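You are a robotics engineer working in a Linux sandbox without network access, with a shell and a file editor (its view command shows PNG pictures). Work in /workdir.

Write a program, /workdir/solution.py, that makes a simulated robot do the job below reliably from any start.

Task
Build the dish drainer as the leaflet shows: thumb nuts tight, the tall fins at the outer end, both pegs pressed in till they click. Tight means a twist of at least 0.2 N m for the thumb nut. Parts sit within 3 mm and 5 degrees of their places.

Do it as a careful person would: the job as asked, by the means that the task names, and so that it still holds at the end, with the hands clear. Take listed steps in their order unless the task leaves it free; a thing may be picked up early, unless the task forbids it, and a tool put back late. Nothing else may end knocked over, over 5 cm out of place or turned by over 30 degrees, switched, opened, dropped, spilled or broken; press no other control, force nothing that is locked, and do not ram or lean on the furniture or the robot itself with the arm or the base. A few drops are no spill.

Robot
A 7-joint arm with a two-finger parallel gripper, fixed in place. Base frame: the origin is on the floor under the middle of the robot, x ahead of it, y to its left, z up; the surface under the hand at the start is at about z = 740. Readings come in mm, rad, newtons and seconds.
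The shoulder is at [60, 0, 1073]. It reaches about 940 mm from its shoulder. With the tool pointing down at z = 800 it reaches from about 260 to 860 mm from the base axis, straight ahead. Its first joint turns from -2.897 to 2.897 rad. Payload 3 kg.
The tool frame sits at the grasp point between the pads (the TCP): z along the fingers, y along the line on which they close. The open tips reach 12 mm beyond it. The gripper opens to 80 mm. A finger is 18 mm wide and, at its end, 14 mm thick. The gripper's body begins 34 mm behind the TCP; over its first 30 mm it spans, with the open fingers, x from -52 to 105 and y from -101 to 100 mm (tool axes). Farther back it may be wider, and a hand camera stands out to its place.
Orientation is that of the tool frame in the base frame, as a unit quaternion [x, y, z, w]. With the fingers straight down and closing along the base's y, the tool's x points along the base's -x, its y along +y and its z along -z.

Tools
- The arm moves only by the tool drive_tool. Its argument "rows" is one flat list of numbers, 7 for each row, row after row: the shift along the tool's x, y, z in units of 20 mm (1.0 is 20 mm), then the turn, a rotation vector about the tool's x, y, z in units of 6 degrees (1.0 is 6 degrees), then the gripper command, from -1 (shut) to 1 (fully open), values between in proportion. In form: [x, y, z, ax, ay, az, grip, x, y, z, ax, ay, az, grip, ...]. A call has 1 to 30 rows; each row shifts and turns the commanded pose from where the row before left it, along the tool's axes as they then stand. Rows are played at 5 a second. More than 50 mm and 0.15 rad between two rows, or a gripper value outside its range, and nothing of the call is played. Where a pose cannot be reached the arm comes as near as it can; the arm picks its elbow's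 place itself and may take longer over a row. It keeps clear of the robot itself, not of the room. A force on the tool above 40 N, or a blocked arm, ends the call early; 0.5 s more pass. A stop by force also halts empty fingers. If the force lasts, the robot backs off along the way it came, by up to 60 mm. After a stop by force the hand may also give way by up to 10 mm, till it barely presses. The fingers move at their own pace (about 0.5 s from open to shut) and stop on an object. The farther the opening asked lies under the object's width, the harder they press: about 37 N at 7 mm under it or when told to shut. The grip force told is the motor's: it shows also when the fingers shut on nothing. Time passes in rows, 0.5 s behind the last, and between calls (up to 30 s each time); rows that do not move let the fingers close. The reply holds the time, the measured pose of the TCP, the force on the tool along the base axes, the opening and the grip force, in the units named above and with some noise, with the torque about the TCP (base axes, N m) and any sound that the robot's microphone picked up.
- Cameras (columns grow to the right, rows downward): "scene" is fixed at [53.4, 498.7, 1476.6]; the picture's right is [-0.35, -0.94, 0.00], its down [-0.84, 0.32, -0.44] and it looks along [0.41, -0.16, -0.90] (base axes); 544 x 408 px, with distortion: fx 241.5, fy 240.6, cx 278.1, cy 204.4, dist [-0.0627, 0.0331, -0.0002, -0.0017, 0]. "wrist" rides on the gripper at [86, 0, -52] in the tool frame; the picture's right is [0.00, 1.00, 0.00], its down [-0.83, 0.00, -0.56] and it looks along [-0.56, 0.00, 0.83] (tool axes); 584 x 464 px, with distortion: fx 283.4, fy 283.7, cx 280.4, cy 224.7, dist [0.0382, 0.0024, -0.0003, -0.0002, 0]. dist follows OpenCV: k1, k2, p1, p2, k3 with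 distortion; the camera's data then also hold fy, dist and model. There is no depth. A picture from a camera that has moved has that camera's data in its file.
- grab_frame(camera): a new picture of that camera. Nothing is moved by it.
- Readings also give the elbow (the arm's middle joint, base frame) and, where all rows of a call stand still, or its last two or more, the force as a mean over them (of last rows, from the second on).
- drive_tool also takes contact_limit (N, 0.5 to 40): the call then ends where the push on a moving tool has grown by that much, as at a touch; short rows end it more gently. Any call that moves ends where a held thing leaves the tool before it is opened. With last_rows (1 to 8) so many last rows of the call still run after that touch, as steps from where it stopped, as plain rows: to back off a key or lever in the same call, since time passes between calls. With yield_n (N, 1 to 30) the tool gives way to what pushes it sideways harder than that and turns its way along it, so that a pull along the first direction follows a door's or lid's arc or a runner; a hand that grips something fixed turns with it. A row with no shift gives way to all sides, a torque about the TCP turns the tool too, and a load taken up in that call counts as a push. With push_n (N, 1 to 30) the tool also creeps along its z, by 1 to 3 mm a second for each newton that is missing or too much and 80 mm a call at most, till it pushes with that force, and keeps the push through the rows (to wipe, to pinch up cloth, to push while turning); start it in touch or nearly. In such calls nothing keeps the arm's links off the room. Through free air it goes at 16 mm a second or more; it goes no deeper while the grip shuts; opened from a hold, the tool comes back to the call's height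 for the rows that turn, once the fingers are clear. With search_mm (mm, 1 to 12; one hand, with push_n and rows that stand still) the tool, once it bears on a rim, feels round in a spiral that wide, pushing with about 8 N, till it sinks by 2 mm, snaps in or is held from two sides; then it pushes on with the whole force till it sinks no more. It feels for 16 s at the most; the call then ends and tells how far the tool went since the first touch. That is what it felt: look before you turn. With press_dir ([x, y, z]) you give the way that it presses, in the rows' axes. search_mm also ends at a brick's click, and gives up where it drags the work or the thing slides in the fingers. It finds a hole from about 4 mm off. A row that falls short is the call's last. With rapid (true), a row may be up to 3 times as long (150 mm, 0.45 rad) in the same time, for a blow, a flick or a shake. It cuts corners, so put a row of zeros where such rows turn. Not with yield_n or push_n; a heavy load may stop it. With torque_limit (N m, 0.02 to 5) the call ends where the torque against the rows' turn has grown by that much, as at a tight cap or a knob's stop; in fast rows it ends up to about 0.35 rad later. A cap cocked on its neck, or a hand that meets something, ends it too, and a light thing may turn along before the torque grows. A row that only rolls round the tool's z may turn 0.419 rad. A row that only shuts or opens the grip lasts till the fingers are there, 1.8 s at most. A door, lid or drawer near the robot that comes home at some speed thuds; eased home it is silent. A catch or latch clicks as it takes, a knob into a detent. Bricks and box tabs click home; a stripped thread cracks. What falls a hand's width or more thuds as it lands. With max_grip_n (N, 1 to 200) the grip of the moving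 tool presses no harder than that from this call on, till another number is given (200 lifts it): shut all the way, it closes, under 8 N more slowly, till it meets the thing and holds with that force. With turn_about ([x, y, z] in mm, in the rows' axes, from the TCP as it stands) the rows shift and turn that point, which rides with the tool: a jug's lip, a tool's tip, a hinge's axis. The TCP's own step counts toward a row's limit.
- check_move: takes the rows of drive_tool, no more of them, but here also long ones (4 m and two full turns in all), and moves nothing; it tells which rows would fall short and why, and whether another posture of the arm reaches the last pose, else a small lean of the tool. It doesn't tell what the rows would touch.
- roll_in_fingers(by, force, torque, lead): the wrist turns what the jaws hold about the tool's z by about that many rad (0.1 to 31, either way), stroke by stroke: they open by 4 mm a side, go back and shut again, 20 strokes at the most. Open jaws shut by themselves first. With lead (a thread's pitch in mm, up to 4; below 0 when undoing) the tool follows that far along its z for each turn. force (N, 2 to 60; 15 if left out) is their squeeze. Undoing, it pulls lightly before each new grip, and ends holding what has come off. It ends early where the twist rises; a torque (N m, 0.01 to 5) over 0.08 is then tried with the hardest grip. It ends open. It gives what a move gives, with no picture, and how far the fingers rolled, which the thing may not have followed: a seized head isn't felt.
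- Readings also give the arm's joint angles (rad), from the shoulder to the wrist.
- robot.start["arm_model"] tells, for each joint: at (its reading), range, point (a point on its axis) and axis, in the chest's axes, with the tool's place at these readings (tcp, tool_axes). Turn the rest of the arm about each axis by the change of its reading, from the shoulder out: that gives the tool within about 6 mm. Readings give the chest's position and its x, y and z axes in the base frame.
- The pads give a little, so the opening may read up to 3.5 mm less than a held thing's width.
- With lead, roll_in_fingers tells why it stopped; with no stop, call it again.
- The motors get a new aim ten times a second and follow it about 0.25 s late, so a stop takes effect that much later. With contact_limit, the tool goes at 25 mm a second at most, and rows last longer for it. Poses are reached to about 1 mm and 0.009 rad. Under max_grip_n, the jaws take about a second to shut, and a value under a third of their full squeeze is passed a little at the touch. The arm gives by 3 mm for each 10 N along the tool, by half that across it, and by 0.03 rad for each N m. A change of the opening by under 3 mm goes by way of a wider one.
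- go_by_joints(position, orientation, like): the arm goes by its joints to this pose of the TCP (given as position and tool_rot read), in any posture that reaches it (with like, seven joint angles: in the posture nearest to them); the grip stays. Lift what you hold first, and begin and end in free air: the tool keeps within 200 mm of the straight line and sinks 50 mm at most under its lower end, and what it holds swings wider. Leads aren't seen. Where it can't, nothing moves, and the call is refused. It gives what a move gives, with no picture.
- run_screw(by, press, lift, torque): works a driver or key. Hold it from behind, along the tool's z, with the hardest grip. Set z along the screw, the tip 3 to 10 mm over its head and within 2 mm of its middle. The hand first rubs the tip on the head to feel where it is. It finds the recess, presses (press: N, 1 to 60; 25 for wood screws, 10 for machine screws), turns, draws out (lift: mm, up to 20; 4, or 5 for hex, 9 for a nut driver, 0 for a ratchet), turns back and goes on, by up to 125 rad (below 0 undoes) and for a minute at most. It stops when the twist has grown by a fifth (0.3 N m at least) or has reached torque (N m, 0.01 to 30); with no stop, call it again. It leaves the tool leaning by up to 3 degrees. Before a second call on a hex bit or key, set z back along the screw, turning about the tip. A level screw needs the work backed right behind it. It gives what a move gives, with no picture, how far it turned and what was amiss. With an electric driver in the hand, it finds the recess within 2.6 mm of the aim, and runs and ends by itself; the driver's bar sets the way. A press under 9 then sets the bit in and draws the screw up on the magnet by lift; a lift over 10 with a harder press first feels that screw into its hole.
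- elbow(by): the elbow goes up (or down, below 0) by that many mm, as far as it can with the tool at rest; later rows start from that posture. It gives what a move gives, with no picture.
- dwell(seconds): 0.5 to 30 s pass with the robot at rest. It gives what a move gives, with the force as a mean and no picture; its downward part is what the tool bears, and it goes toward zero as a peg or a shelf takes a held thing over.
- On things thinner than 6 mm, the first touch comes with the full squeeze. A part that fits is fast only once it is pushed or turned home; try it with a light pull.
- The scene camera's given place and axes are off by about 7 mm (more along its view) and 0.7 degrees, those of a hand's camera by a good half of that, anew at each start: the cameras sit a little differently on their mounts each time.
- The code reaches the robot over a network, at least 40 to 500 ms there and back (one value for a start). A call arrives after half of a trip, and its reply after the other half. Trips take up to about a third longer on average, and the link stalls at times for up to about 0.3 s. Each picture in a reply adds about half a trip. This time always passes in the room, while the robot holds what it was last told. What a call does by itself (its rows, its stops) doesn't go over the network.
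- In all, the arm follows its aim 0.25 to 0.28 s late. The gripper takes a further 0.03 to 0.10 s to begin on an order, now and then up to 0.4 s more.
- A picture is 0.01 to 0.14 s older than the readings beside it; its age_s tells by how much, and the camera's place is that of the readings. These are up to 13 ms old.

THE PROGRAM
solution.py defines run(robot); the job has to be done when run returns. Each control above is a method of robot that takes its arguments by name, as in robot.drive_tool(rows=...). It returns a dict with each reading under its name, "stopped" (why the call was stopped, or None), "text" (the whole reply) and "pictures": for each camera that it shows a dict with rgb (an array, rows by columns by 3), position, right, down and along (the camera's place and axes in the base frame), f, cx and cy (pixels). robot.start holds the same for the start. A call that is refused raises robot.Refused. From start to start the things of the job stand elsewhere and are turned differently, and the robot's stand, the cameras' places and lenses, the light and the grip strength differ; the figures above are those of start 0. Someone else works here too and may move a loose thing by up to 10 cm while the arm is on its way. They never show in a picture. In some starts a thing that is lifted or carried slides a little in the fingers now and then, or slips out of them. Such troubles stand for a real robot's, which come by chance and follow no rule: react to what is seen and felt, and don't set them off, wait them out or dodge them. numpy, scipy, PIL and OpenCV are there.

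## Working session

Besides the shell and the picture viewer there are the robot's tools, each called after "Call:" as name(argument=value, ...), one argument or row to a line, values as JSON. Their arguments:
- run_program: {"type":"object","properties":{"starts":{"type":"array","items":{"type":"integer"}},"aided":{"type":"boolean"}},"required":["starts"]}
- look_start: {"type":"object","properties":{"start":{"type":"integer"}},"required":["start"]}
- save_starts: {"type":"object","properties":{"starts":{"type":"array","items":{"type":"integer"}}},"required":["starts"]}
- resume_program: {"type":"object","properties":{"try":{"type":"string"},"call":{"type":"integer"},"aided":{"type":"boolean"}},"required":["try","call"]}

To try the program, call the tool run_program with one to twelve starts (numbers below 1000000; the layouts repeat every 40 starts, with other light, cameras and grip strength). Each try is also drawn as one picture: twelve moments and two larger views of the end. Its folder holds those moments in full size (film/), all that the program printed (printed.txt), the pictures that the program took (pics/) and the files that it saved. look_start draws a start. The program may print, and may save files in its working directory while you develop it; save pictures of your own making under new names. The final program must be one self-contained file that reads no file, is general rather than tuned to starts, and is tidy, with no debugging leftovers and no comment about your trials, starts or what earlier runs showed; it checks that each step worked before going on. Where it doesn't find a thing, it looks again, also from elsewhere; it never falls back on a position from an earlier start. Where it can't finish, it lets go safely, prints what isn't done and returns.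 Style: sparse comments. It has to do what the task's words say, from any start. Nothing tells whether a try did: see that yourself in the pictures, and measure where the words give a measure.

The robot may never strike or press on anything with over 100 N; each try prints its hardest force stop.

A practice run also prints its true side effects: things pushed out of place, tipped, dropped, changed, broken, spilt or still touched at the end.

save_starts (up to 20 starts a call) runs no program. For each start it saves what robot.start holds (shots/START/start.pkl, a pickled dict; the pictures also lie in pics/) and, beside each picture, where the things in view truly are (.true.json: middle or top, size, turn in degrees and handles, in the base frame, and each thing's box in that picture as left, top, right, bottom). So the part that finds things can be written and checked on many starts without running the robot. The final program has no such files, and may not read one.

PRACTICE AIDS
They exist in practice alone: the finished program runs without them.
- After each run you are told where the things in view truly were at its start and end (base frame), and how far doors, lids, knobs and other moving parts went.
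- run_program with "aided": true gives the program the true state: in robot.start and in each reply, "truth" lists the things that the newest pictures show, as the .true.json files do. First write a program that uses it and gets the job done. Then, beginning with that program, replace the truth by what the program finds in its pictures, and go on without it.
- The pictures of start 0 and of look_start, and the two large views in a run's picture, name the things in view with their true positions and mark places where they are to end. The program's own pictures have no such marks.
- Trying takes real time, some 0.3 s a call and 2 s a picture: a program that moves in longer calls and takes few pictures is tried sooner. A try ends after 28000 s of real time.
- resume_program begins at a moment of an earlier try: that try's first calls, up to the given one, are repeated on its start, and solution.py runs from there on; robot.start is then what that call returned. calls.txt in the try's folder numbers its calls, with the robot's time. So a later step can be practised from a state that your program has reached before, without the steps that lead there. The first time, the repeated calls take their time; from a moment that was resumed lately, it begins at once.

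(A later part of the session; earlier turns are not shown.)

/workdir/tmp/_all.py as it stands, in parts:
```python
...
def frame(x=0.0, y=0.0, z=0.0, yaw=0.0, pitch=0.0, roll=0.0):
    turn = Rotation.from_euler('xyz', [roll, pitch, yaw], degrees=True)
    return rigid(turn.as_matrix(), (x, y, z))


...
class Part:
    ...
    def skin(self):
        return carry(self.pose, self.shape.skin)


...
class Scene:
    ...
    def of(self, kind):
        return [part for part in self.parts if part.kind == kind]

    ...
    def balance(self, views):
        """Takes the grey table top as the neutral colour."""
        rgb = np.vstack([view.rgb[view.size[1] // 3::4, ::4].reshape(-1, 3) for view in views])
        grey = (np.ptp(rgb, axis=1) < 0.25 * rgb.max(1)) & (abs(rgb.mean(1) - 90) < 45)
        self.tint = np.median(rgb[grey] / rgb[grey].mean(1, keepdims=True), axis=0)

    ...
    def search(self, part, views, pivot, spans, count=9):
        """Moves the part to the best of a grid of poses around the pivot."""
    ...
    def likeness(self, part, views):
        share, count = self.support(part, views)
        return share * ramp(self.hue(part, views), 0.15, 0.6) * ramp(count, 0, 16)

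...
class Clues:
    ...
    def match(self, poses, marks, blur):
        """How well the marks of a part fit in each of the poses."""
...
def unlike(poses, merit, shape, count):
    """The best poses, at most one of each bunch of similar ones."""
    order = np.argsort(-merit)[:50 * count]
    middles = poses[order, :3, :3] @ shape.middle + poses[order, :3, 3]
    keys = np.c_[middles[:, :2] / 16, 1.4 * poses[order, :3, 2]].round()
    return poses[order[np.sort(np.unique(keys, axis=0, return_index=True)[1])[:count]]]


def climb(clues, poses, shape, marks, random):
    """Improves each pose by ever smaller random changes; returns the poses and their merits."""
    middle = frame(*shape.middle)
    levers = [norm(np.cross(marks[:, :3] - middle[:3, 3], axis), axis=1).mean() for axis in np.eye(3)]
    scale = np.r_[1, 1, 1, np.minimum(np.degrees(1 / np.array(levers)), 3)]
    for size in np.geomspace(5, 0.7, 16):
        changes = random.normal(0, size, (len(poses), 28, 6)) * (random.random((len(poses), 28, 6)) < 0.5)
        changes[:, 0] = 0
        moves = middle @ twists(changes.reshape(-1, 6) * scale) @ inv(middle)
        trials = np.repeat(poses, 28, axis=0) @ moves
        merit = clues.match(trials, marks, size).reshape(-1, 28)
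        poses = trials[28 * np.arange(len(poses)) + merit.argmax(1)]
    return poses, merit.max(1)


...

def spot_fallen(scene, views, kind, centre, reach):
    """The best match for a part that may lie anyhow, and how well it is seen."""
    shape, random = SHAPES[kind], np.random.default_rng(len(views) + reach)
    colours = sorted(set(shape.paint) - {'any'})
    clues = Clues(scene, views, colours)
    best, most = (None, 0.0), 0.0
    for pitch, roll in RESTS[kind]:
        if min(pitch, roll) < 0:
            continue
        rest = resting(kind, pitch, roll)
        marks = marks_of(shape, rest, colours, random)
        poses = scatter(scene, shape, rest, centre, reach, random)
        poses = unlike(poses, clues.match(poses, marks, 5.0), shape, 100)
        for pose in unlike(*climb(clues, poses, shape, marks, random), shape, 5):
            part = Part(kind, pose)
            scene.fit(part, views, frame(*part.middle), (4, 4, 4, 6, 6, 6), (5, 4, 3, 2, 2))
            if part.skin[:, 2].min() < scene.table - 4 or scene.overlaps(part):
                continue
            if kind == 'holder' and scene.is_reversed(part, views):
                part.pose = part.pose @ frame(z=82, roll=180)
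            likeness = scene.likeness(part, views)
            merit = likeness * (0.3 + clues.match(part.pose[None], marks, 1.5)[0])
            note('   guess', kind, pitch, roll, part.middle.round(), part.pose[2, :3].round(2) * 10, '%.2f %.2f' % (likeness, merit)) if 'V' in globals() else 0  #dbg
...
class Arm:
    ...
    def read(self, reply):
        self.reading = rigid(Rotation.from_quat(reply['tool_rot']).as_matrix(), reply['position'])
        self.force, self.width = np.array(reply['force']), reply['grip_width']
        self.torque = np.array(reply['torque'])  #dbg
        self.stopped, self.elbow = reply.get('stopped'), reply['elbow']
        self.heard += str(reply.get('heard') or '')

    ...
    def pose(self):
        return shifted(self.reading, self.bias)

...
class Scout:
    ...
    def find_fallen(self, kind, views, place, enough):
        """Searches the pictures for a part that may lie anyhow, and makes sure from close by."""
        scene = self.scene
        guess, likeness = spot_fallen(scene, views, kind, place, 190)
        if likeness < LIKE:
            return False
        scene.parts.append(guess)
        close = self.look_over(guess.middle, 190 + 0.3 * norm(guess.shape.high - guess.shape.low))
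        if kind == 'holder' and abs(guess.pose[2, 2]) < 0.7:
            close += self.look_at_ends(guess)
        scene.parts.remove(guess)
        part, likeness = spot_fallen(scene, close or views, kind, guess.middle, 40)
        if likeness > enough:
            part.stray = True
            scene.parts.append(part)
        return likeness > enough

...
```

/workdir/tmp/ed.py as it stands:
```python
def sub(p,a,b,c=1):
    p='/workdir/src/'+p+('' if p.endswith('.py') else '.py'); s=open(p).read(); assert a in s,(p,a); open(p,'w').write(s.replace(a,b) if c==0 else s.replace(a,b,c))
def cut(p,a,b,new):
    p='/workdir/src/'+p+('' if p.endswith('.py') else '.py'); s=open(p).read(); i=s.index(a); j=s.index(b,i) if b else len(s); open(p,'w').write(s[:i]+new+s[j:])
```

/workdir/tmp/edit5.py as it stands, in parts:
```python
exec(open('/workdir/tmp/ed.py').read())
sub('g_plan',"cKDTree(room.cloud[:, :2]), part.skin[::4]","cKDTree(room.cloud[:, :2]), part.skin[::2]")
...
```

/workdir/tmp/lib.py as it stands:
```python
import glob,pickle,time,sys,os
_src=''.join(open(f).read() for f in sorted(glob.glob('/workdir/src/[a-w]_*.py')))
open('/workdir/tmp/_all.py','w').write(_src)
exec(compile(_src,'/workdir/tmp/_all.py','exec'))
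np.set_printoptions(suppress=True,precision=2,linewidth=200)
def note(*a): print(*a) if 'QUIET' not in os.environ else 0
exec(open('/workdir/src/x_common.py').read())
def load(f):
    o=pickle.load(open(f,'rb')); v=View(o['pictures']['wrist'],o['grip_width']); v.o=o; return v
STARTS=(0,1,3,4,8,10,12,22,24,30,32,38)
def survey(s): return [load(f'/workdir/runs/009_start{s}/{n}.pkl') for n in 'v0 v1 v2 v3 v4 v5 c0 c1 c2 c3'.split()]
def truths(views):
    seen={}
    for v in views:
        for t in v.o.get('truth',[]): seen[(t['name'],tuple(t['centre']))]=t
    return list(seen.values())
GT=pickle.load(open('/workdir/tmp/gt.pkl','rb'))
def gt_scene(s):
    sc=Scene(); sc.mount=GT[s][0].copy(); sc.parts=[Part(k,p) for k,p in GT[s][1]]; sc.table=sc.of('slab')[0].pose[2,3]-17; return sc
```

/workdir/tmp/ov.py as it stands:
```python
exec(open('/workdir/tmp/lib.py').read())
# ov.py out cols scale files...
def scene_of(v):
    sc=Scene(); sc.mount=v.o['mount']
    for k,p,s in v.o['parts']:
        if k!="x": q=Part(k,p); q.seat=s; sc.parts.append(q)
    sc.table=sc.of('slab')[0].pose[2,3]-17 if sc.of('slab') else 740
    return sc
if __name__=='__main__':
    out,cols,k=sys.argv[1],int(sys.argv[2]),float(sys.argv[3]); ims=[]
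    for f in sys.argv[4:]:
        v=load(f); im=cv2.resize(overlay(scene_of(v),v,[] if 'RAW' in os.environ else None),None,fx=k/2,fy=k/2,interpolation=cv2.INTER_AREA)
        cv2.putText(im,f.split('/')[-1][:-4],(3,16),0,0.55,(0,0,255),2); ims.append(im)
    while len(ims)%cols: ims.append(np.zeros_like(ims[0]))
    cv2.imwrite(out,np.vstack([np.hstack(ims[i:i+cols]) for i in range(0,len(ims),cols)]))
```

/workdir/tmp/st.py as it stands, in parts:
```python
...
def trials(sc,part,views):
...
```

View /workdir/tmp/o.png

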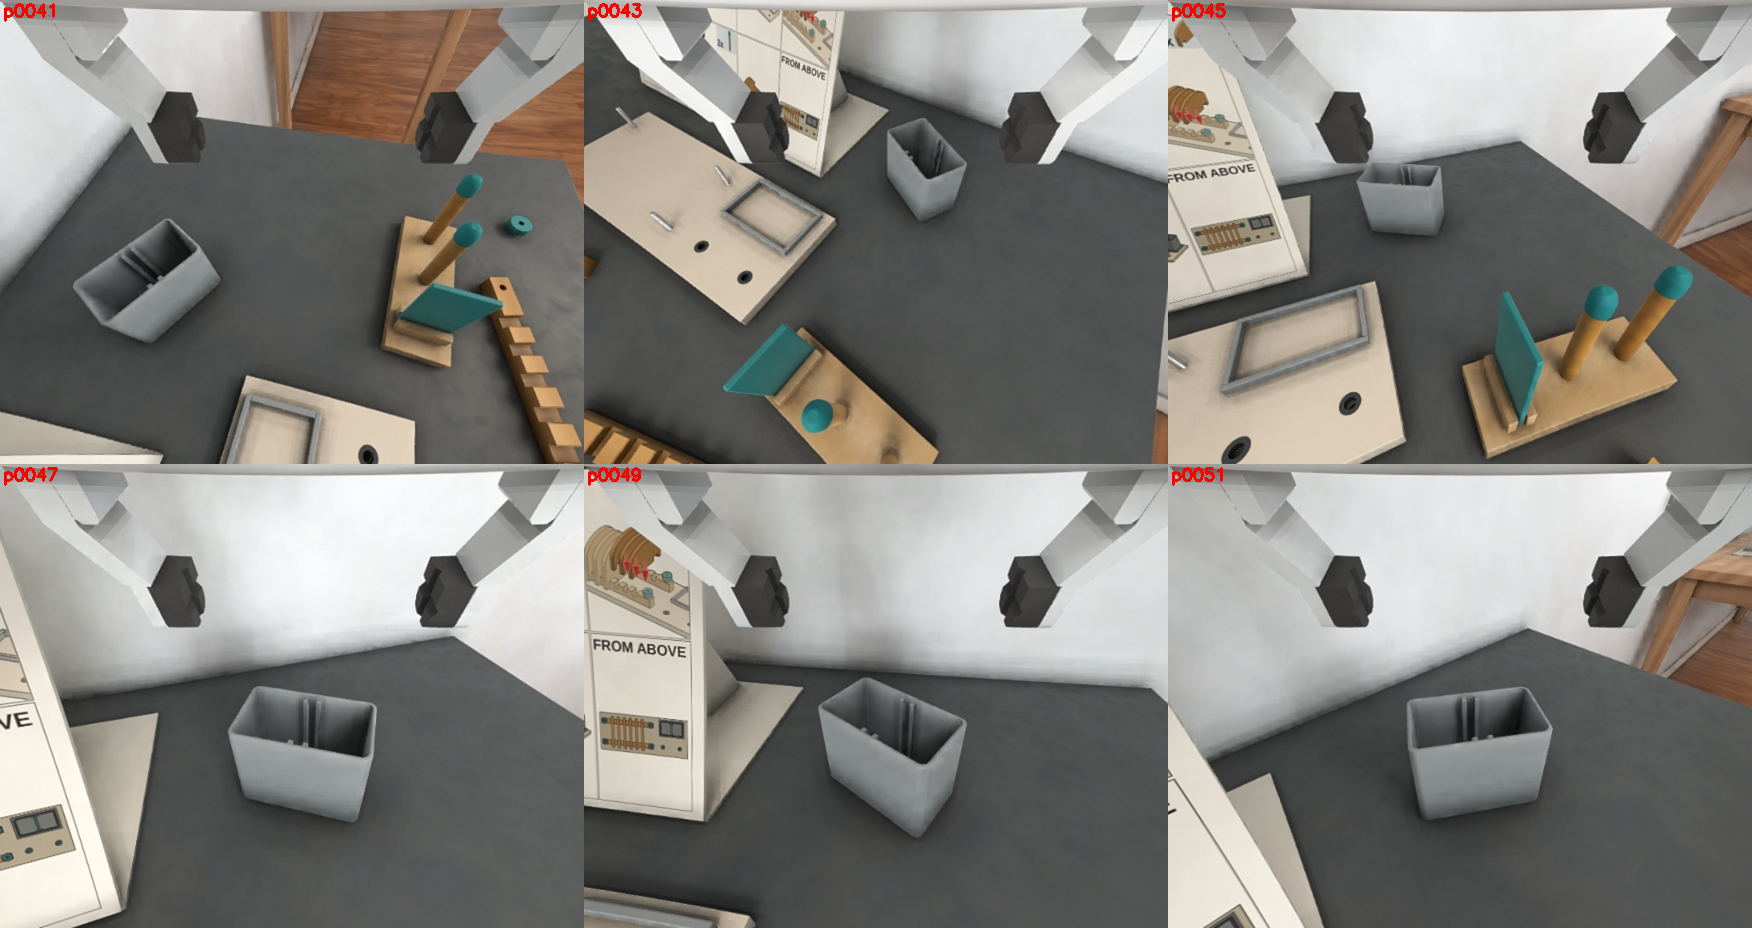

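```bash
cd /workdir; cat > tmp/t1.py <<'E'
exec(open('/workdir/tmp/ov.py').read().split("if __name__")[0])
V=1
vs=[load(f'runs/037_start181/p00{n}.pkl') for n in (47,49,51)]
sc=scene_of(vs[0]); sc.balance(vs)
g=sc.of('holder'); print([h.middle for h in g]); 
for h in g: sc.parts.remove(h)
print(sc.likeness(g[0],vs), sc.table)
import copy
old=sc.overlaps
def ov(p): r=old(p); print('   ov',r,p.middle,p.skin[:,2].min()); return r
sc.overlaps=ov
oldfit=sc.fit
def fit(p,*a,**k):
    m=p.middle; oldfit(p,*a,**k); print('  fit',m,'->',p.middle,p.skin[:,2].min(),p.pose[2,:3])
sc.fit=fit
print(spot_fallen(sc,vs,'holder',g[0].middle,40))
E
OMP_NUM_THREADS=1 python3 tmp/t1.py
```

```text
[array([814.51, 389.11, 781.48])]
0.6594059405940594 740.4843284090808
  fit [883.11 429.88 770.91] -> [883.1  432.13 769.09] 709.4331670240691 [-0.23 -0.52  0.82]
  fit [895.3  408.5  775.42] -> [901.92 403.5  772.36] 707.430272032711 [ 0.53 -0.17  0.83]
  fit [871.28 423.15 779.82] -> [871.71 427.2  777.08] 718.898968079808 [0.19 0.54 0.82]
  fit [870.22 434.84 774.89] -> [870.09 437.5  772.82] 711.7874582076789 [0.27 0.5  0.82]
  fit [878.64 411.6  781.99] -> [882.43 413.55 778.52] 718.2129417440651 [0.25 0.51 0.82]
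  fit [883.92 385.69 788.32] -> [886.63 386.04 786.39] 717.9110216373067 [-0.79  0.2  -0.58]
  fit [888.23 378.23 789.69] -> [884.83 375.23 792.49] 723.4031023419865 [-0.79  0.27 -0.55]
  fit [860.77 426.65 780.22] -> [862.82 430.07 778.98] 712.3463694910298 [-0.81 -0.49 -0.33]
  fit [868.71 413.64 782.54] -> [868.65 414.31 783.7 ] 717.9283097905427 [-0.88 -0.38 -0.29]
  fit [887.75 390.02 784.1 ] -> [887.84 388.03 785.45] 721.5884189192035 [-0.79 -0.56 -0.23]
  fit [813.92 390.41 779.31] -> [815.47 390.12 778.6 ] 736.3606188743847 [-0.02  0.02 -1.  ]
  fit [890.66 426.92 768.56] -> [897.15 426.43 764.99] 704.8247264365506 [ 0.25 -0.51 -0.82]
  fit [886.21 406.07 780.68] -> [891.85 401.8  779.69] 719.3162914963622 [-0.25  0.51 -0.82]
  fit [869.84 439.83 772.17] -> [872.57 438.51 771.09] 711.5043131066675 [-0.23  0.52 -0.82]
  fit [884.58 413.61 777.85] -> [878.93 414.23 779.93] 714.4027970755811 [-0.47 -0.33 -0.82]
  fit [876.47 422.03 796.1 ] -> [875.6  423.11 793.4 ] 735.1980627855753 [0.42 0.84 0.34]
  fit [882.53 430.41 791.55] -> [880.94 431.8  789.58] 731.1653594388082 [-0.48  0.83 -0.29]
  fit [868.78 438.06 791.95] -> [867.9  437.3  790.62] 732.4758853922347 [0.38 0.84 0.39]
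  fit [873.1  430.89 793.45] -> [873.33 432.29 790.64] 732.6634248030631 [0.41 0.84 0.34]
  fit [870.14 446.8  790.16] -> [869.61 447.04 790.61] 730.9275026837134 [-0.43  0.82 -0.39]
(None, 0.0)
```

```bash
cd /workdir; ls -t tmp/*.py | head -60; grep -l spot_fallen tmp/*.py; cat tmp/rv2.py; du -sh runs; df -h . | tail -1
```

```text
tmp/_all.py
tmp/t1.py
tmp/side_tail.py
tmp/edit5.py
tmp/dr6.py
tmp/dr5.py
tmp/edit4.py
tmp/dr3.py
tmp/dr2.py
tmp/edit3.py
tmp/dr4.py
tmp/edit2.py
tmp/rv2.py
tmp/rv1.py
tmp/turn_tail.py
tmp/dr1.py
tmp/tidy1.py
tmp/lint.py
tmp/mc3.py
tmp/mc.py
tmp/mc2.py
tmp/lays.py
tmp/hold_tail.py
tmp/hs2.py
tmp/hs.py
tmp/seen.py
tmp/fin_tail2.py
tmp/q.py
tmp/fin_tail.py
tmp/e.py
tmp/hold2.py
tmp/hold.py
tmp/fins.py
tmp/elb.py
tmp/upset_tail.py
tmp/sm.py
tmp/e3.py
tmp/ih2.py
tmp/ih.py
tmp/e2.py
tmp/e1.py
tmp/st.py
tmp/sf.py
tmp/jd.py
tmp/x2.py
tmp/fa.py
tmp/x1.py
tmp/ed.py
tmp/rt.py
tmp/drop_tail.py
tmp/e11.py
tmp/t11.py
tmp/t10.py
tmp/pl.py
tmp/e10.py
tmp/t9.py
tmp/ins.py
tmp/mk.py
tmp/crop.py
tmp/fl.py
tmp/_all.py
tmp/e10.py
tmp/mk.py
tmp/t1.py
tmp/t4.py
tmp/t8.py
import os; os.environ['QUIET']='1'
__name__='x'; exec(open('/workdir/tmp/ov.py').read())
for run in sys.argv[1:]:
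  for f in sorted(glob.glob(f'/workdir/runs/{run}/p*.pkl')):
    v=load(f); sc=scene_of(v); h=sc.of('holder')
    if h and abs(h[0].pose[2,2])<0.5 and v.o['held'] is None:
        holder=h[0]; out=[]
        for z,sign in ((83,-1),(-1,1)):
            points = carry(holder.pose, [(x, y, z) for x in range(-40, 41, 5) for y in range(-20, 21, 5)])
            camera, seen = v.tool @ sc.mount, sc.in_sight(points, v, holder)
            if seen.mean() > 0.3:
                grey = sample(v.rgb, v.pixels(carry(inv(camera), points[seen]))).mean(1)
                facing = abs(unit(camera[:3, 3] - points.mean(0)) @ holder.pose[:3, 2])
                out.append('%s facing %.2f mean %.0f rel %.2f'%('open' if z>0 else 'base',facing,grey.mean(),grey.std()/grey.mean()))
        if out: print(f[-14:-4],'axis %.0f'%heading(holder.pose[:3,2]),*out)
20G	runs
/dev/vda        252G   21G   61G  26% /
```

```bash
cd /workdir; cat src/g_plan.py
```

```text
HEADROOM = 140.0


def gap(points, boxes):
    """The least distance between the points and the boxes; negative if a point is inside."""
    low, high = boxes.min((0, 1)) - 30, boxes.max((0, 1)) + 30
    for axis in (2, 0, 1):
        points = points[(points[:, axis] > low[axis]) & (points[:, axis] < high[axis])]
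    out = abs(points[:, None] - boxes.mean(1)) - (boxes[:, 1] - boxes[:, 0]) / 2
    return (norm(np.maximum(out, 0), axis=2) + np.minimum(out.max(2), 0)).min(initial=30.0)


def lowest(pose, boxes):
    return pose[2, 3] + (boxes * pose[2, :3]).min(1).sum(1).min()


def finger_boxes(opening):
    return np.array([[(-9, side * opening / 2, -36), (9, side * (opening / 2 + 14), 12)] for side in (1, -1)])


def finger_gap(points, opening):
    sideways = abs(points[:, 1]) + FLARE * np.clip(points[:, 2] + 6, -25, 0)
    return gap(np.c_[points[:, 0], sideways, points[:, 2]], finger_boxes(opening)[:1])


def standoff(scene, tool):
    """The pose from which the tool comes in along its own axis."""
    return tool @ frame(z=-np.clip(scene.table + HEADROOM - tool[2, 3], 64, 125))


class Room:
    """The free space around the known parts, leaving out the one that is handled."""

    def __init__(self, scene, without=None):
        self.scene, self.table, self.without = scene, scene.table, without
        self.cloud = np.vstack([np.zeros((0, 3))]
                               + [part.skin for part in scene.parts if part is not without])
        self.cloud = self.cloud[self.cloud[:, 2] > scene.table + 2]
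        self.tall = cKDTree(self.cloud[self.cloud[:, 2] > scene.table + 60])
        self.cells = {}

    def around(self, tool):
        middle = tool[:3, 3] - 90 * tool[:3, 2]
        cell = tuple(np.round(middle / 40))
        if cell not in self.cells:
            self.cells[cell] = self.cloud[norm(self.cloud - 40 * np.array(cell), axis=1) < 230]
        return self.cells[cell]

    def gaps(self, tool, opening, load=None, margin=1.0):
        """The room left to the fingers and the load, and to the rest of the hand and the arm."""
        near = lowest(tool, finger_boxes(opening)) - self.table + 2
        far = lowest(tool, BODY_BOXES) - self.table
        joints = posture(tool, margin) if min(near, far) > 0 else None
        if joints is None:
            return -99.0, -99.0
        points = carry(inv(tool), self.around(tool))
        near = min(near, finger_gap(points, opening))
        if load is not None:
            pose, box = tool @ load[0], np.array([[load[1].low, load[1].high]])
            near = min(near, gap(carry(inv(pose), self.cloud), box), lowest(pose, box) - self.table)
        elbow, wrist, hub, _ = joints
        links = np.array([hub, wrist, 0.8 * wrist + 0.2 * elbow, 0.6 * wrist + 0.4 * elbow])
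        arm = min(self.tall.query(links, distance_upper_bound=110)[0].min(), links[:, 2].min() - self.table)
        return near, min(far, gap(points, BODY_BOXES), arm - 70)

    def crowding(self, tool, opening):
        """A cost for the lack of room on the way in to this pose, and for an awkward wrist."""
        cost = 0.0
        for pose in (tool, standoff(self.scene, tool), tool @ frame(z=-40), tool @ frame(z=-16)):
            fingers, body = self.gaps(pose, opening)
            if fingers < 0.3 or body < 3:
                return np.inf
            cost = max(cost, 6 * ramp(fingers, 5, 0) ** 2 + 6 * ramp(body, 22, 0) ** 2)
        return cost + abs(to_polar(tool)[3] - 20) / 400 + angle(tool[:3, 2], -UP) / 25

    def route(self, start, goal, opening, load=None):
        """Poses that swing round the robot, as low as the things on the way allow."""
        a, b = unwound(start), unwound(goal)
        level = max(a[2], b[2], self.table + (HEADROOM + 12 if load is None else 0))
        stride, swing = (42, 7.5) if load is None else (26, 6)
        best, most = None, -np.inf
        for extra, radius in sorted(itertools.product(range(0, 351, 25), (900, 680, 560, 440)),
                                    key=lambda way: way[0] - way[1] / 4):
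            stops = [a, a.copy(), b.copy(), b]
            for stop in stops[1:3]:
                stop[1:3] = min(stop[1], radius), level + extra
            poses = []
            for p, q in zip(stops, stops[1:]):
                length = norm((q - p)[:3] * (np.radians(max(p[1], q[1])), 1, 1))
                turn = norm((q - p)[3:] + (q - p)[0] * np.eye(3)[0])
                count = int(np.ceil(max(length / stride, turn / swing)))
                poses += [from_polar(*(p + (q - p) * (i + 1) / count)) for i in range(count)]
            spare = np.inf
            for pose in poses:
                near = min(norm(pose[:3, 3] - end[:3, 3]) for end in (start, goal))
                spare = min(spare, min(self.gaps(pose, opening, load, 0.0)) - min(20, 2 + near / 4))
                if spare <= most:
                    break
            if spare >= 0:
                return poses or [goal]
            if spare > most:
                best, most = poses, spare
        return best if most > -15 else None

    def sweep(self, tool):
        """A range through which the upright hand may turn here, as wide as there is room for."""
        turns = np.arange(-90.0, 171.0, 5.0)
        room = np.array([self.gaps(from_polar(*to_polar(tool)[:3], turn), 34)[1] for turn in turns])
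        for margin, enough in ((18, 120), (14, 90), (10, 55), (7, 35), (4, 15)):
            ends = np.flatnonzero(np.diff(np.r_[False, room > margin, False])).reshape(-1, 2)
            low, high = max(turns[ends - (0, 1)], key=np.ptp, default=(0, 0))
            if high - low >= enough:
                spare = max(0, high - low - 180) / 2
                return low + spare, high - spare
        raise Failed('there is no room to turn a nut')


class Grip:
    """A way to hold a part. The tool may come in askew: the closing fingers then turn the part."""

    def __init__(self, pose, approach, width, opening, cost):
        self.pose, self.approach = pose, approach
        self.width, self.opening, self.cost = width, opening, cost


def pinches(kind):
    """Each spot to grip by: the part's rest, the place, heading and width, and the ways to come in.

    A way is the play of the fingers, and the angles by which they lean and are turned.
    """
    def leaning(play, slant):
        return [(play, slant, 0), (play, -slant, 0)]

    square, flat = [(14, 0, 0), (6, 0, 0)], resting(kind, 90)
    plate = leaning(8, 6) + leaning(22, 18) + leaning(30, 33)
    if kind == 'rail':
        return [(resting(kind, 0, roll), (x, 0, 0), 0, 22 if roll == 90 else 20, square + leaning(16, 20))
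                for roll in (0, 90, 180) for x in (0, 27, -27, 54, -54, 84, -84)]
    if kind == 'nut':
        return [(resting(kind, pitch), (x, 0, 0), 0, 24.5, square)
                for pitch in (0, 90, 180) for x in (0, 5, -5)]
    if kind in FIN_HEIGHTS:
        height = FIN_HEIGHTS[kind]
        edge = [(frame(), (0, y, height - 3 * (height > 80) - y * y / 270), 90, 10,
                 [(8, 0, 0), (3.5, 0, 0)] + plate + leaning(40, 45)) for y in (0, 25, -25, 48, -48)]
        foot = [(flat, (0.5 - height / 2, 0, 0), 0, 68.4, [(7.6, 0, 0)] + leaning(9, 12))]
        return edge + foot + [(flat, (0, 0, 0), 90, height, [(14, 0, 0)] + leaning(17, 25))] * (height < 70)
    if kind == 'holder':
        wall = [(16, 0, 0), (24, 0, 26), (24, 0, -26)] + leaning(24, 15) + leaning(30, 25)
        return ([(resting(kind, pitch), (x, 0, z), 0, 58, [(18, 0, 0), (8, 0, 0)] + leaning(21, 10))
                 for pitch, z in ((0, 70), (90, 88), (180, 70)) for x in (0, 25, -25)]
                + [(frame(), (48.5, y, z), 90, 3, wall) for y, z in ((0, 74), (8, 77), (-8, 77))]
                + [(frame(), (x, 27.5, 76), 0, 3, wall) for x in (27, -27)]
                + [(resting(kind, 0, 90), (x, y, 28), 90, 3, wall[:1])
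                   for x in (48.5, -48.5) for y in (-37, -42)])
    if kind == 'divider':
        return [(frame(), (0, 0, 94), 90, 5, square + plate)] + [
            (flat, (x, 0, 0), 0, 50, square + leaning(18, 20)) for x in (43, 0)]
    return [(frame(), (0, 0, 112), 0, 16.8, square + leaning(20, 20)),
            (flat, (50, 0, 0), 0, 16.8, square)] + [(flat, (x, 0, 0), 0, 15, square) for x in (30, 0, -30)]


@functools.lru_cache(None)
def grips(kind):
    skin, found = SHAPES[kind].skin, []
    for (rest, (x, y, z), yaw, width, ways), back, pitch in itertools.product(
            pinches(kind), (0, 180), (0, 12, -12, 24, -24, 36, -36, 48, -48)):
        ground = 3.0 if np.ptp(skin @ rest[2, :3]) > 12 else 1.2
        tips = 12 * np.cos(np.radians(pitch)) + 9 * np.sin(np.radians(abs(pitch)))
        spot = inv(rest) @ frame(x, y, max(z, ground + tips), yaw + back)
        tool = frame(pitch=pitch) @ HAND_DOWN
        for rank, (play, slant, turn) in enumerate(ways):
            approach = spot @ frame(yaw=turn) @ tool @ frame(roll=slant)
            cost = abs(pitch) / 9 + np.hypot(x, y) / 20 + abs(slant + turn) / 4 + 1.5 * (rank > 0)
            body = min(gap(carry(inv(pose), skin), BODY_BOXES) for pose in (spot @ tool, approach))
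            if body > 4 and finger_gap(carry(inv(approach), skin), width + play) > 0.3:
                found.append(Grip(spot @ tool, approach, width, width + play, cost))
    return found


class Stop:
    """A pose, on another part or in the room, in which a held part may be let go."""

    def __init__(self, base, pose, engage=0.0, cost=0.0, rest=None, lean=0.0):
        self.base, self.pose, self.engage, self.cost, self.lean = base, pose, engage, cost, lean
        self.rest = pose if rest is None else rest
        self.final = base is not None and base.kind == 'slab'

    def place(self, pose):
        return pose if self.base is None else self.base.pose @ pose


def seat_stops(slab, kind, seat):
    """Ways to reach a seat, by the lean of the part and the height at which sliding in ends."""
    ways = {'nut': [(0, 5.7)], 'peg': [(0, 5.4)], 'divider': [(0, 0), (0, 10)],
            'short fin': [(0, 0), (3, 0.5), (5, 1.5), (7, 3), (9, 4), (11, 4)]}.get(kind, [(0, 0)])
    return [Stop(slab, seat @ frame(z=16 + height, pitch=lean) @ frame(z=-16) @ twin,
                 ENGAGE[kind] - height, rank, seat, lean)
            for rank, (lean, height) in enumerate(ways) for twin in twins(kind)]


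def rim_stops(holder, kind):
    """A fin that is held by its foot can be stood up across the holder's rim."""
    return [Stop(holder, frame(x, 0, 82) @ twin) for x in (-34, 34) for twin in twins(kind)]


def free_patches(room):
    """A few roomy points on the table, within easy reach."""
    grid = np.array([from_polar(azimuth, radius, 0, 0)[:2, 3]
                     for azimuth in range(-60, 121, 2) for radius in range(320, 700, 15)])
    inside = np.array([cv2.pointPolygonTest(room.scene.border, tuple(point), True) for point in grid])
    space, headroom = (cKDTree(cloud[:, :2]).query(grid)[0] for cloud in (room.cloud, room.tall.data))
    merit = np.minimum(space, 60) + 0.3 * np.minimum(headroom, 220) + np.minimum(inside, 50)
    merit[(inside < 10) | (space < 25)] = 0
    for _ in range(5):
        if merit.max() > 0:
            best = grid[merit.argmax()]
            merit[norm(grid - best, axis=1) < 100] = 0
            yield best


def relay_stops(room, kind):
    """Where a part can be set down to be taken with another grip."""
    scene, stops = room.scene, []
    for stand, (fitting, x, z) in itertools.product(scene.of('stand'), STAND_SLOTS):
        if kind == fitting:
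            stops += [Stop(stand, frame(x, 0, z) @ twin, 12 if kind == 'peg' else 18) for twin in twins(kind)]
    for holder in scene.loose('holder'):
        if kind in FIN_HEIGHTS and holder.pose[2, 2] > 0.999:
            stops += rim_stops(holder, kind)
    for patch, (pitch, roll) in itertools.product(free_patches(room), RESTS[kind]):
        if kind in ('peg', 'divider') and not pitch:
            continue
        # A nut is too low to be turned a full quarter in one grip, and is left to tip the rest.
        for yaw, short in itertools.product(range(0, 360, 30), (0, 17, -17) if kind == 'nut' else (0,)):
            place = frame(*patch, scene.table, yaw)
            stops.append(Stop(None, place @ resting(kind, pitch + short, roll), 0, abs(short) / 4,
                              place @ resting(kind, pitch, roll) if short else None))
    free, others = [], {}
    for stop in stops:
        if stop.base not in others:
            others[stop.base] = cKDTree(np.vstack(
                [part.skin for part in scene.parts if part not in (stop.base, room.without)]))
        skin = carry(stop.place(stop.pose), SHAPES[kind].skin[::5])
        if others[stop.base].query(skin, distance_upper_bound=9)[0].min() > 9:
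            free.append(stop)
    return free


class Planner:
    """Chooses the grips, and the relays between them, that bring a part to one of its last stops."""

    def __init__(self, scene, part, last_stops):
        self.room, self.kind, self.known = Room(scene, part), part.kind, {}
        self.last_stops = sorted(last_stops, key=lambda stop: stop.cost)
        self.grips = sorted(grips(part.kind), key=lambda grip: grip.cost)

    def remember(self, key, compute):
            self.known[key] = compute()

    def crowding(self, tool, opening):
        if tool[2, 2] > 0.01 or abs(tool[2, 1]) > 0.6:
            return np.inf
        key = (*np.round(tool[:3].ravel(), 2) + 0.0, opening)
        return self.remember(key, lambda: self.room.crowding(tool, opening))

    def can_grip(self, pose):
        return any(self.crowding(pose @ twin @ grip.approach, grip.opening) < np.inf
                   for grip in self.grips for twin in twins(self.kind))

    def best_grip(self, pose, relays):
        """The least cost of going on from a pose with so many relays, the grip, and the pose to grip."""
        best, poses = (np.inf, None, None), [pose @ twin for twin in twins(self.kind)]
        for grip in self.grips:
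            if grip.cost + 14 * relays >= best[0]:
                break
            if self.known.get((grip, relays)) == np.inf:
                continue
            for twin in poses:
                cost = grip.cost + self.crowding(twin @ grip.approach, grip.opening)
                if cost + 14 * relays < best[0]:
                    cost += self.remember((grip, relays), lambda: self.best_stop(grip.pose, grip, relays)[0])
                    best = min(best, (cost, grip, twin), key=lambda way: way[0])
        return best

    def onward(self, relays):
        """The relay stops from which the part can go on, the least costly first."""
        stops = self.remember('stops', lambda: relay_stops(self.room, self.kind))
        costs = [stop.cost + self.remember((stop.place(stop.rest).tobytes(), relays), lambda: self.best_grip(
            stop.place(stop.rest), relays)[0]) for stop in stops]
        return sorted((way for way in zip(costs, stops) if way[0] < np.inf), key=lambda way: way[0])

    def best_stop(self, hold, grip, relays):
        """The least cost of going on with the part in the hand, and where to take it."""
        if relays:
            ways = self.remember(relays, lambda: self.onward(relays - 1))
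        else:
            ways = [(stop.cost, stop) for stop in self.last_stops]
        best = np.inf, None
        for cost, stop in ways:
            if cost + 3 * relays >= best[0]:
                break
            cost += self.crowding(stop.place(stop.pose) @ hold, release(self.kind, grip, stop))
            best = min(best, (cost, stop), key=lambda way: way[0])
        return best


def release(kind, grip, stop):
    """How far the fingers open at a stop."""
    return min(grip.opening, grip.width + (3.5 if kind in FIN_HEIGHTS and stop.final else 9))


def press_spot(room, part, moves, opening=0):
    """A pose in which the fingers touch the part's top and have room for the moves, if any."""
    skin = part.skin
    offsets = [(0, 0)] if opening else np.vstack([(0, 0), ring(0, 0, 14, 6), ring(0, 0, 30, 10)])
    turns = (20, 65, -25, 110, -70, 155, 0, 45, -45, 90)
    for lean, spot, turn in itertools.product([0] if opening else [0, -22], part.middle[:2] + offsets, turns):
        distances = norm(skin[:, :2] - spot, axis=1)
        top = skin[distances < 13, 2].max(initial=0)
        if distances.min() < 4 and top > skin[:, 2].max() - 25:
            tool = from_polar(*to_polar(frame(*spot))[:2], top + 12, turn, 0, lean)
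            if all(room.crowding(move @ tool, opening) < np.inf for move in (frame(), *moves)):
                return tool
    return None


def free_drags(room, part):
    """The ways in which a part can be slid or turned, with the fingers' opening; the best first."""
    ways = [(0, [frame(*frame(yaw=bearing)[:2, 0] * length) for length in range(10, 121, 10)])
            for bearing in range(0, 360, 15)]
    if part.kind == 'holder' and abs(part.pose[2, 1]) > 0.99:
        # On its broad side it can be gripped only from its open end; spread fingers can turn it.
        pivot = frame(*part.middle)
        ways += [(62, [pivot @ frame(yaw=side * turn) @ inv(pivot) for turn in range(10, 121, 10)])
                 for side in (1, -1)]
    solid, plan, skin = cKDTree(room.cloud), cKDTree(room.cloud[:, :2]), part.skin[::2]
    contacts, drags = np.sum(solid.query(skin)[0] < 3), []
    for opening, moves in ways:
        for count, move in enumerate(moves, 1):
            points, middle = carry(move, skin), carry(move, part.middle)
            if np.sum(solid.query(points)[0] < 3) > 1.5 * contacts + 2:
                break
            space = min(plan.query(points[:, :2])[0].min(), 30)
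            outside = min(0, cv2.pointPolygonTest(room.scene.border, tuple(middle[:2]), True))
            far = max(0, abs(norm((middle - SHOULDER)[:2]) - 520) - 160)
            facing = unit(SHOULDER - middle) @ (move @ part.pose)[:3, 2]
            drags.append((space + (outside - far) / 3 + 25 * facing - count / 2, moves[:count], opening))
    return [drag[1:] for drag in sorted(drags, key=lambda drag: -drag[0])]


def plan_drag(scene, part):
    """Where to press on a part, how to move it so that it can be gripped, and the fingers' opening."""
    planner = Planner(scene, part, [])
    drags = free_drags(planner.room, part)
    useful = ((moves, opening) for moves, opening in drags
              if all(planner.can_grip(move @ part.pose) for move in moves[-2:]))
    for moves, opening in itertools.chain(useful, (drag for drag in drags if len(drag[0]) > 3), drags):
        tool = press_spot(planner.room, part, moves[::-3], opening)
        if tool is not None:
            return tool, moves[-1], opening
    raise Setback(f'no way was found to pick up the {part.kind}')
```

```bash
cd /workdir; cat src/x_common.py src/y_dev.py; grep -c "fallen" runs/0[23]*/log.txt | grep -v ":0" | wc -l; cat runs/0[23]*/log.txt | grep -c fallen; cat tmp/jd.py | head -40
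```

```text
KINDS={'drainer slab':'slab','notched rail':'rail','tall plate fin':'tall fin','short plate fin':'short fin','cutlery holder':'holder','cutlery divider':'divider','drying peg':'peg','thumb nut':'nut','peg holder':'stand','fin holder':'rack'}
def true_parts(things):
    out=[]
    for t in things:
        k=KINDS.get(t['name'])
        if k: out.append(Part(k,frame(t['centre'][0],t['centre'][1],t['foot_top_z'][0]+(17 if k=='slab' else 0),t.get('yaw',0))))
    return out
def overlay(scene,view,parts=None,k=2):
    im=cv2.resize(view.rgb[:,:,::-1].astype(np.uint8),None,fx=k,fy=k,interpolation=cv2.INTER_CUBIC)
    for part in (scene.parts if parts is None else parts):
        _,px,n=scene.outline(part,view)
        if not len(px): continue
        off,st=view.nearest_edges(px,n,2)
        for p,o,s in zip(px,off,st):
            cv2.circle(im,tuple(int(a) for a in np.round((p*k+(k-1)/2)*16)),10*k,(0,255,0) if abs(o)<1 and s>2.5 else (255,0,255),-1,cv2.LINE_AA,4)
    return im[::-1,::-1].copy()
import pickle,traceback,time
np.set_printoptions(suppress=True,precision=1,linewidth=200)
SPY=None
def note(*a): print('%4.0f'%(SPY.last['time_s'] if SPY else 0),*[round(float(x),2) if isinstance(x,(float,np.floating)) else x for x in a],file=LOG,flush=True)
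LOG=open('log.txt','w') if 'lib' not in globals().get('__mode__','') else None
class Spy:
    def __init__(s,robot):
        global SPY; SPY=s
        s.r=robot; s.start=robot.start; s.Refused=robot.Refused; s.n=0; s.last=robot.start; s.truth=robot.start.get('truth',[])
    def __getattr__(s,name):
        f=getattr(s.r,name)
        def call(**kw):
            o=f(**kw); s.n+=1
            if 'position' in o: s.last=o
            if 'truth' in o: s.truth=o['truth']
            if o.get('stopped') and not any(w in o['stopped'] for w in('as much as was asked','torque grew','left the tool','it sank')): note('  WARN STOP',name,{k:v for k,v in kw.items() if k!='rows'},o['stopped'][:160],o['force'])
            if o.get('heard'): note('  HEARD',o['heard'])
            s.reply=o
            return o
        return call
_look=Hand.look
def look(self):
    v=_look(self); r=self.arm.robot; n=r.n
    o={**r.last,**r.reply,'mount':self.scene.mount,'tint':self.scene.tint,'parts':[(p.kind,p.pose,p.seat) for p in self.scene.parts],'held':self.scene.parts.index(self.held) if self.held else None}
    pickle.dump(o,open('p%04d.pkl'%n,'wb')); note('  [p%04d]'%n)
    return v
Hand.look=look
_run=run
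def run(robot):
    try: _run(robot)
    except Exception: note(traceback.format_exc()); print(traceback.format_exc()[-600:])
    note('END')
105
1201
# jd.py RUN...: true errors of the parts at the end of aided runs
import glob,pickle,sys,numpy as np
N=[27.0*(i-2.5)-72 for i in range(6)]
SEAT={'notched rail':[(-72,y,11) for y in(-45,45)],'thumb nut':[(-72+x,y,30) for x in(-104,104) for y in(-45,45)],'tall plate fin':[(x,0,49) for x in N[:3]],
'short plate fin':[(x,0,32.5) for x in N[3:]],'cutlery holder':[(124.8,38.2,41)],'cutlery divider':[(124.8,38.2,54.5)],'drying peg':[(85,-42,50.2),(160,-42,50.2)]}
for d in sorted(sum([glob.glob('/workdir/runs/%s*'%a) for a in sys.argv[1:]],[])):
    got={}
    for f in sorted(glob.glob(d+'/p*.pkl'))[-8:]:
        o=pickle.load(open(f,'rb')); T=o.get('truth',[]); S=[t for t in T if t['name']=='drainer slab']
        if not S: continue
        s=[p for k,p,_ in o['parts'] if k=='slab'][0]
        for t in T:
            if t['name'] in SEAT:
                p=(np.array(t['centre'])-[*S[0]['centre'][:2],757])@s[:3,:3]; e=[p-q for q in SEAT[t['name']]]; i=int(np.argmin(np.linalg.norm(e,axis=1)))
                got[t['name'],i]=(e[i],t['tilt'],(t['yaw']-S[0]['yaw']+90)%180-90 if t['name'] not in('thumb nut','drying peg') else 0)
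    bad=['%s%d %s t%s y%d'%(k[0].split()[0],k[1],e.round(1),ti,y) for k,(e,ti,y) in sorted(got.items()) if np.linalg.norm(e)>1.9 or ti>2 or abs(y)>2]
    print(d.split('/')[-1],len(got),'; '.join(bad)[:200])
```

```bash
cd /workdir; cp -r src tmp/src_v8; cat > tmp/edit6.py <<'E'
exec(open('/workdir/tmp/ed.py').read())
sub('e_later','''def climb(clues, poses, shape, marks, random):
    """Improves each pose by ever smaller random changes; returns the poses and their merits."""
    middle = frame(*shape.middle)
''','''def climb(clues, poses, shape, marks, table, random):
    """Improves each pose by ever smaller random changes; returns the poses and their merits."""
    middle, points = frame(*shape.middle), random.permutation(shape.skin)[:60]
''')
sub('e_later','''        merit = clues.match(trials, marks, size).reshape(-1, 28)
''','''        sunk = table - 3 - trials[:, 2, 3] - (trials[:, 2, :3] @ points.T).min(1)
        merit = (clues.match(trials, marks, size) - 0.02 * sunk.clip(0)).reshape(-1, 28)
''')
sub('e_later','''def spot_fallen(scene, views, kind, centre, reach):''','''def spot_fallen(scene, views, kind, centre, reach, guesses=()):''')
sub('e_later','''        for pose in unlike(*climb(clues, poses, shape, marks, random), shape, 5):
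''','''        poses = unlike(*climb(clues, poses, shape, marks, scene.table, random), shape, 5)
        for pose in [*poses, *(guess for guess in guesses if abs(guess[2, :3] @ rest[2, :3]) > 0.7)]:
''')
sub('h_job','''kind, guess.middle, 40)''','''kind, guess.middle, 40, [guess.pose])''')
E
python3 tmp/edit6.py; OMP_NUM_THREADS=1 python3 tmp/t1.py; grep -n "RESTS" -A8 src/b_shapes.py | head -30
```

```text
[array([814.51, 389.11, 781.48])]
0.6594059405940594 740.4843284090808
  fit [869.   412.03 786.67] -> [869.64 410.64 786.23] 726.1128230690484 [-0.24 -0.52  0.82]
  fit [887.88 382.74 791.25] -> [888.83 383.84 789.96] 724.6506128621824 [ 0.54 -0.17  0.82]
  fit [853.15 427.58 786.73] -> [851.64 426.16 787.48] 726.3792151061893 [-0.28 -0.5   0.82]
  fit [812.45 388.43 780.95] -> [812.18 388.64 783.09] 740.5995633999073 [ 0.01 -0.03  1.  ]
   ov False [812.18 388.64 783.09] 740.5995633999073
   guess holder 0 0 [812. 389. 783.] [ 0.1 -0.3 10. ] 0.70 0.84
  fit [868.49 405.94 789.61] -> [872.78 406.19 786.8 ] 722.2365695212255 [ 0.43 -0.34  0.84]
  fit [851.79 393.76 798.78] -> [855.13 397.41 796.15] 730.1326509505352 [-0.82 -0.49 -0.3 ]
  fit [852.99 391.74 799.11] -> [854.15 394.22 796.98] 730.657361501013 [-0.81 -0.49 -0.32]
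  fit [846.62 396.05 799.38] -> [845.33 394.98 801.65] 736.0947291998809 [-0.87 -0.41 -0.28]
  fit [873.45 375.91 797.32] -> [871.8  374.36 799.48] 730.6158854439783 [-0.81  0.28 -0.52]
  fit [872.73 376.93 797.36] -> [875.18 378.72 795.09] 725.8756327262354 [-0.78  0.28 -0.55]
  fit [811.93 388.59 781.17] -> [815.43 390.1  778.68] 736.4530147209226 [-0.01  0.02 -1.  ]
  fit [880.49 401.66 785.49] -> [881.74 403.6  783.73] 723.410809992253 [-0.25  0.51 -0.82]
  fit [896.31 377.53 789.78] -> [895.81 377.58 789.57] 734.0008262387615 [-0.12  0.56 -0.82]
  fit [866.05 418.64 784.77] -> [866.45 420.38 783.04] 721.5809562711006 [-0.29  0.49 -0.82]
  fit [870.26 405.11 789.03] -> [873.8  407.54 785.71] 725.8400368168919 [-0.24  0.52 -0.82]
  fit [883.7  428.83 792.28] -> [882.44 430.1  792.31] 731.7936603248479 [-0.46  0.8  -0.38]
  fit [865.43 446.32 792.31] -> [868.31 446.29 791.06] 731.0529672400241 [-0.43  0.81 -0.39]
  fit [875.38 420.3  800.07] -> [875.73 420.89 799.83] 740.0299535690418 [-0.46  0.81 -0.35]
   ov False [875.73 420.89 799.83] 740.0299535690418
   guess holder 0 90 [876. 421. 800.] [-4.6 -8.1  3.5] 0.22 0.12
  fit [867.72 434.52 796.33] -> [866.45 436.33 794.4 ] 735.5950031057919 [-0.45  0.83 -0.34]
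  fit [867.41 422.87 800.76] -> [869.79 426.77 797.39] 738.660473093486 [-0.46  0.83 -0.32]
   ov False [869.79 426.77 797.39] 738.660473093486
   guess holder 0 90 [870. 427. 797.] [-4.6 -8.3  3.2] 0.33 0.17
  fallen holder [812. 389. 783.] up [ 0.1 -0.3 10. ] 0.70 0.84
(<__main__.Part object at 0x7f291afb5450>, np.float64(0.699009900990099))
217:RESTS = {kind: [(0, 0), (90, 0), (-90, 0)] for kind in STOCK}
218:RESTS['nut'] += [(180, 0)]
219:RESTS['rail'] = RESTS['holder'] = RESTS['nut'] + [(0, 90), (0, -90)]
220-# How far above its seat a part first meets the drainer.
221-ENGAGE = {'rail': 33, 'nut': 11, 'tall fin': 21, 'short fin': 21, 'holder': 9, 'divider': 79, 'peg': 11.4}
222-
223-
224-def resting(kind, pitch=0.0, roll=0.0, lift=0.0):
225-    pose = frame(pitch=pitch, roll=roll)
226-    skin = carry(pose, SHAPES[kind].skin)
227-    return shifted(pose, (*-(skin.min(0) + skin.max(0))[:2] / 2, lift - skin[:, 2].min()))
```

```bash
cd /workdir; cat > tmp/fs.py <<'E'
import glob,re,pickle,numpy as np,collections
NAMES={'rail':'notched rail','tall fin':'tall plate fin','short fin':'short plate fin','holder':'cutlery holder','divider':'cutlery divider','peg':'drying peg','nut':'thumb nut'}
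R=collections.defaultdict(list); ev=[]
for f in sorted(glob.glob('/workdir/runs/0[23]*/log.txt')):
    d=f[:-8]; ps=[]
    for l in open(f):
        m=re.search(r'\[(p\d+)\]',l)
        if m: ps.append(m[1])
        m=re.search(r'fallen (\D+?) \[(.*?)\] up \[(.*?)\] (\S+) (\S+)',l)
        if m and ps:
            k=m[1]; mid=np.array(m[2].split(),float)
            try: os_=[pickle.load(open(f'{d}/{p}.pkl','rb')) for p in ps[-5:]]
            except Exception: continue
            T=[t for o in os_[-3:] for t in o.get('truth',[]) if t['name']==NAMES[k]]
            if 'truth' not in os_[-1]: continue
            e=min([np.linalg.norm(mid-t['centre']) for t in T],default=999)
            n=[sum(p[0]==k for p in o['parts']) for o in os_]
            R[k].append((float(m[4]),e)); ev.append((d,ps[-5:],k,mid,float(m[4]),e,n,[t['centre'] for t in T]))
pickle.dump(ev,open('/workdir/tmp/ev.pkl','wb'))
for k,v in R.items():
    v=np.array(v); b=np.arange(0.3,1.01,0.05)
    print(k); print(' right',np.histogram(v[v[:,1]<8,0],b)[0]); print(' wrong',np.histogram(v[v[:,1]>=8,0],b)[0])
print(np.arange(0.3,1.01,0.05).round(2))
E
python3 tmp/fs.py
```

```text
nut
 right [ 0  0  0  0  0  2  0  2  0  2 10 40 91 15]
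 wrong [0 0 0 0 0 0 0 0 0 0 0 0 0 0]
short fin
 right [ 0  0  0  0  1  0  0  0  2  2 12 50 89 14]
 wrong [ 3  2  3  3 13 10  6  1  1  1  0  0  0  0]
rail
 right [ 0  0  0  0  0  0  0  1  2  3 10 22 31 29]
 wrong [0 0 0 0 0 0 0 0 0 0 0 0 0 0]
tall fin
 right [ 0  0  0  2  0  1  4  2  2  0  5 31 96 31]
 wrong [2 4 2 6 5 3 1 0 0 0 0 0 0 0]
holder
 right [ 0  0  0  0  0  0  0  1  6 20 57 63 33 13]
 wrong [5 8 3 2 2 0 1 0 0 0 1 0 0 1]
divider
 right [ 0  0  0  1  0  0  2  1  4 12 20 20  9  0]
 wrong [0 1 3 0 2 1 1 0 0 0 0 0 0 0]
peg
 right [ 0  0  0  1  1  4  2  4  3  6  6  9 14 12]
 wrong [ 9 16  9 22 16 12  9  5  6  1  1  1  8  8]
[0.3  0.35 0.4  0.45 0.5  0.55 0.6  0.65 0.7  0.75 0.8  0.85 0.9  0.95
 1.  ]
```

```bash
cd /workdir; cat > tmp/fs2.py <<'E'
import os,sys; os.environ['QUIET']='1'
__name__='x'; exec(open('/workdir/tmp/ov.py').read())
new=spot_fallen
G=dict(globals()); exec(open('/workdir/tmp/src_v8/e_later.py').read(),G); old=G['spot_fallen']
ev=[e for e in pickle.load(open('/workdir/tmp/ev.pkl','rb')) if e[7] and int(e[0].split('/')[-1][:3])>=26]
rng=np.random.default_rng(0); rng.shuffle(ev)
ev=[e for e in ev if e[4]<0.85][:70]+[e for e in ev if e[4]>=0.85][:50]
for d,ps,k,mid,lk,e,n,T in ev[int(sys.argv[1])::2]:
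    vs=[load(f'{d}/{p}.pkl') for p in ps[-3:]]; sc=scene_of(vs[-1]); sc.tint=vs[-1].o.get('tint',np.ones(3))
    second=n[-1]>n[0] 
    if second:
        g=sc.parts.pop()
        if g.kind!=k: continue
        a=(g.middle,40); h=[g.pose]
    else: a=(mid+rng.normal(0,30,3),190); h=[]
    out=[]
    for f,x in((old,()),(new,(h,))):
        p,l=f(sc,vs,k,*a,*x); out+= [l, min(norm(p.middle-t) for t in T) if p else 99]
    print(d[-12:],ps[-1],k,second,'old %.2f %.0f new %.2f %.0f'%tuple(out),'<<<' if abs(out[0]-out[2])>0.08 or (out[1]<8)!=(out[3]<8) else '',flush=True)
E
export OMP_NUM_THREADS=1; (timeout 560 python3 tmp/fs2.py 0 > tmp/fs2_0.txt 2>&1 &); timeout 560 python3 tmp/fs2.py 1 > tmp/fs2_1.txt 2>&1; sleep 5; cat tmp/fs2_?.txt | wc -l; grep -h "<<<\|Error" tmp/fs2_?.txt
```

```text
103
026_start101 p0446 holder False old 0.00 99 new 0.35 551 <<<
/026_start93 p0478 peg False old 0.28 447 new 0.38 423 <<<
/026_start92 p0105 tall fin True old 0.61 6 new 0.85 2 <<<
028_start121 p0991 divider False old 0.69 9 new 0.67 3 <<<
027_start104 p0303 tall fin True old 0.00 99 new 0.48 227 <<<
037_start181 p0143 holder False old 0.39 226 new 0.55 18 <<<
/026_start93 p0454 peg True old 0.44 26 new 0.67 3 <<<
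026_start101 p0428 holder False old 0.00 99 new 0.55 410 <<<
/026_start93 p0365 peg False old 0.30 768 new 0.00 99 <<<
028_start122 p0802 divider False old 0.72 2 new 0.81 2 <<<
/026_start93 p0389 peg False old 0.42 16 new 0.44 8 <<<
028_start118 p0815 divider False old 0.40 20 new 0.29 22 <<<
026_start101 p0184 tall fin False old 0.94 2 new 0.63 184 <<<
026_start101 p0356 short fin False old 0.48 279 new 0.58 246 <<<
037_start181 p0057 holder False old 0.31 87 new 0.54 80 <<<
026_start101 p0482 holder True old 0.22 88 new 0.38 141 <<<
028_start116 p1095 peg False old 0.19 536 new 0.40 323 <<<
028_start109 p1033 peg False old 0.22 163 new 0.39 157 <<<
028_start121 p1003 divider False old 0.13 8 new 0.36 31 <<<
/026_start92 p0081 tall fin True old 0.62 6 new 0.87 2 <<<
/026_start92 p0111 tall fin False old 0.28 260 new 0.38 248 <<<
037_start192 p0114 holder False old 0.28 172 new 0.44 184 <<<
026_start101 p0675 holder False old 0.21 99 new 0.58 11 <<<
/026_start93 p0538 peg True old 0.56 14 new 0.44 54 <<<
037_start181 p0111 holder False old 0.06 828 new 0.16 874 <<<
028_start114 p0824 divider True old 0.74 3 new 0.65 2 <<<
028_start120 p1131 peg False old 0.00 399 new 0.56 444 <<<
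028_start122 p0877 peg False old 0.46 15 new 0.88 1 <<<
```

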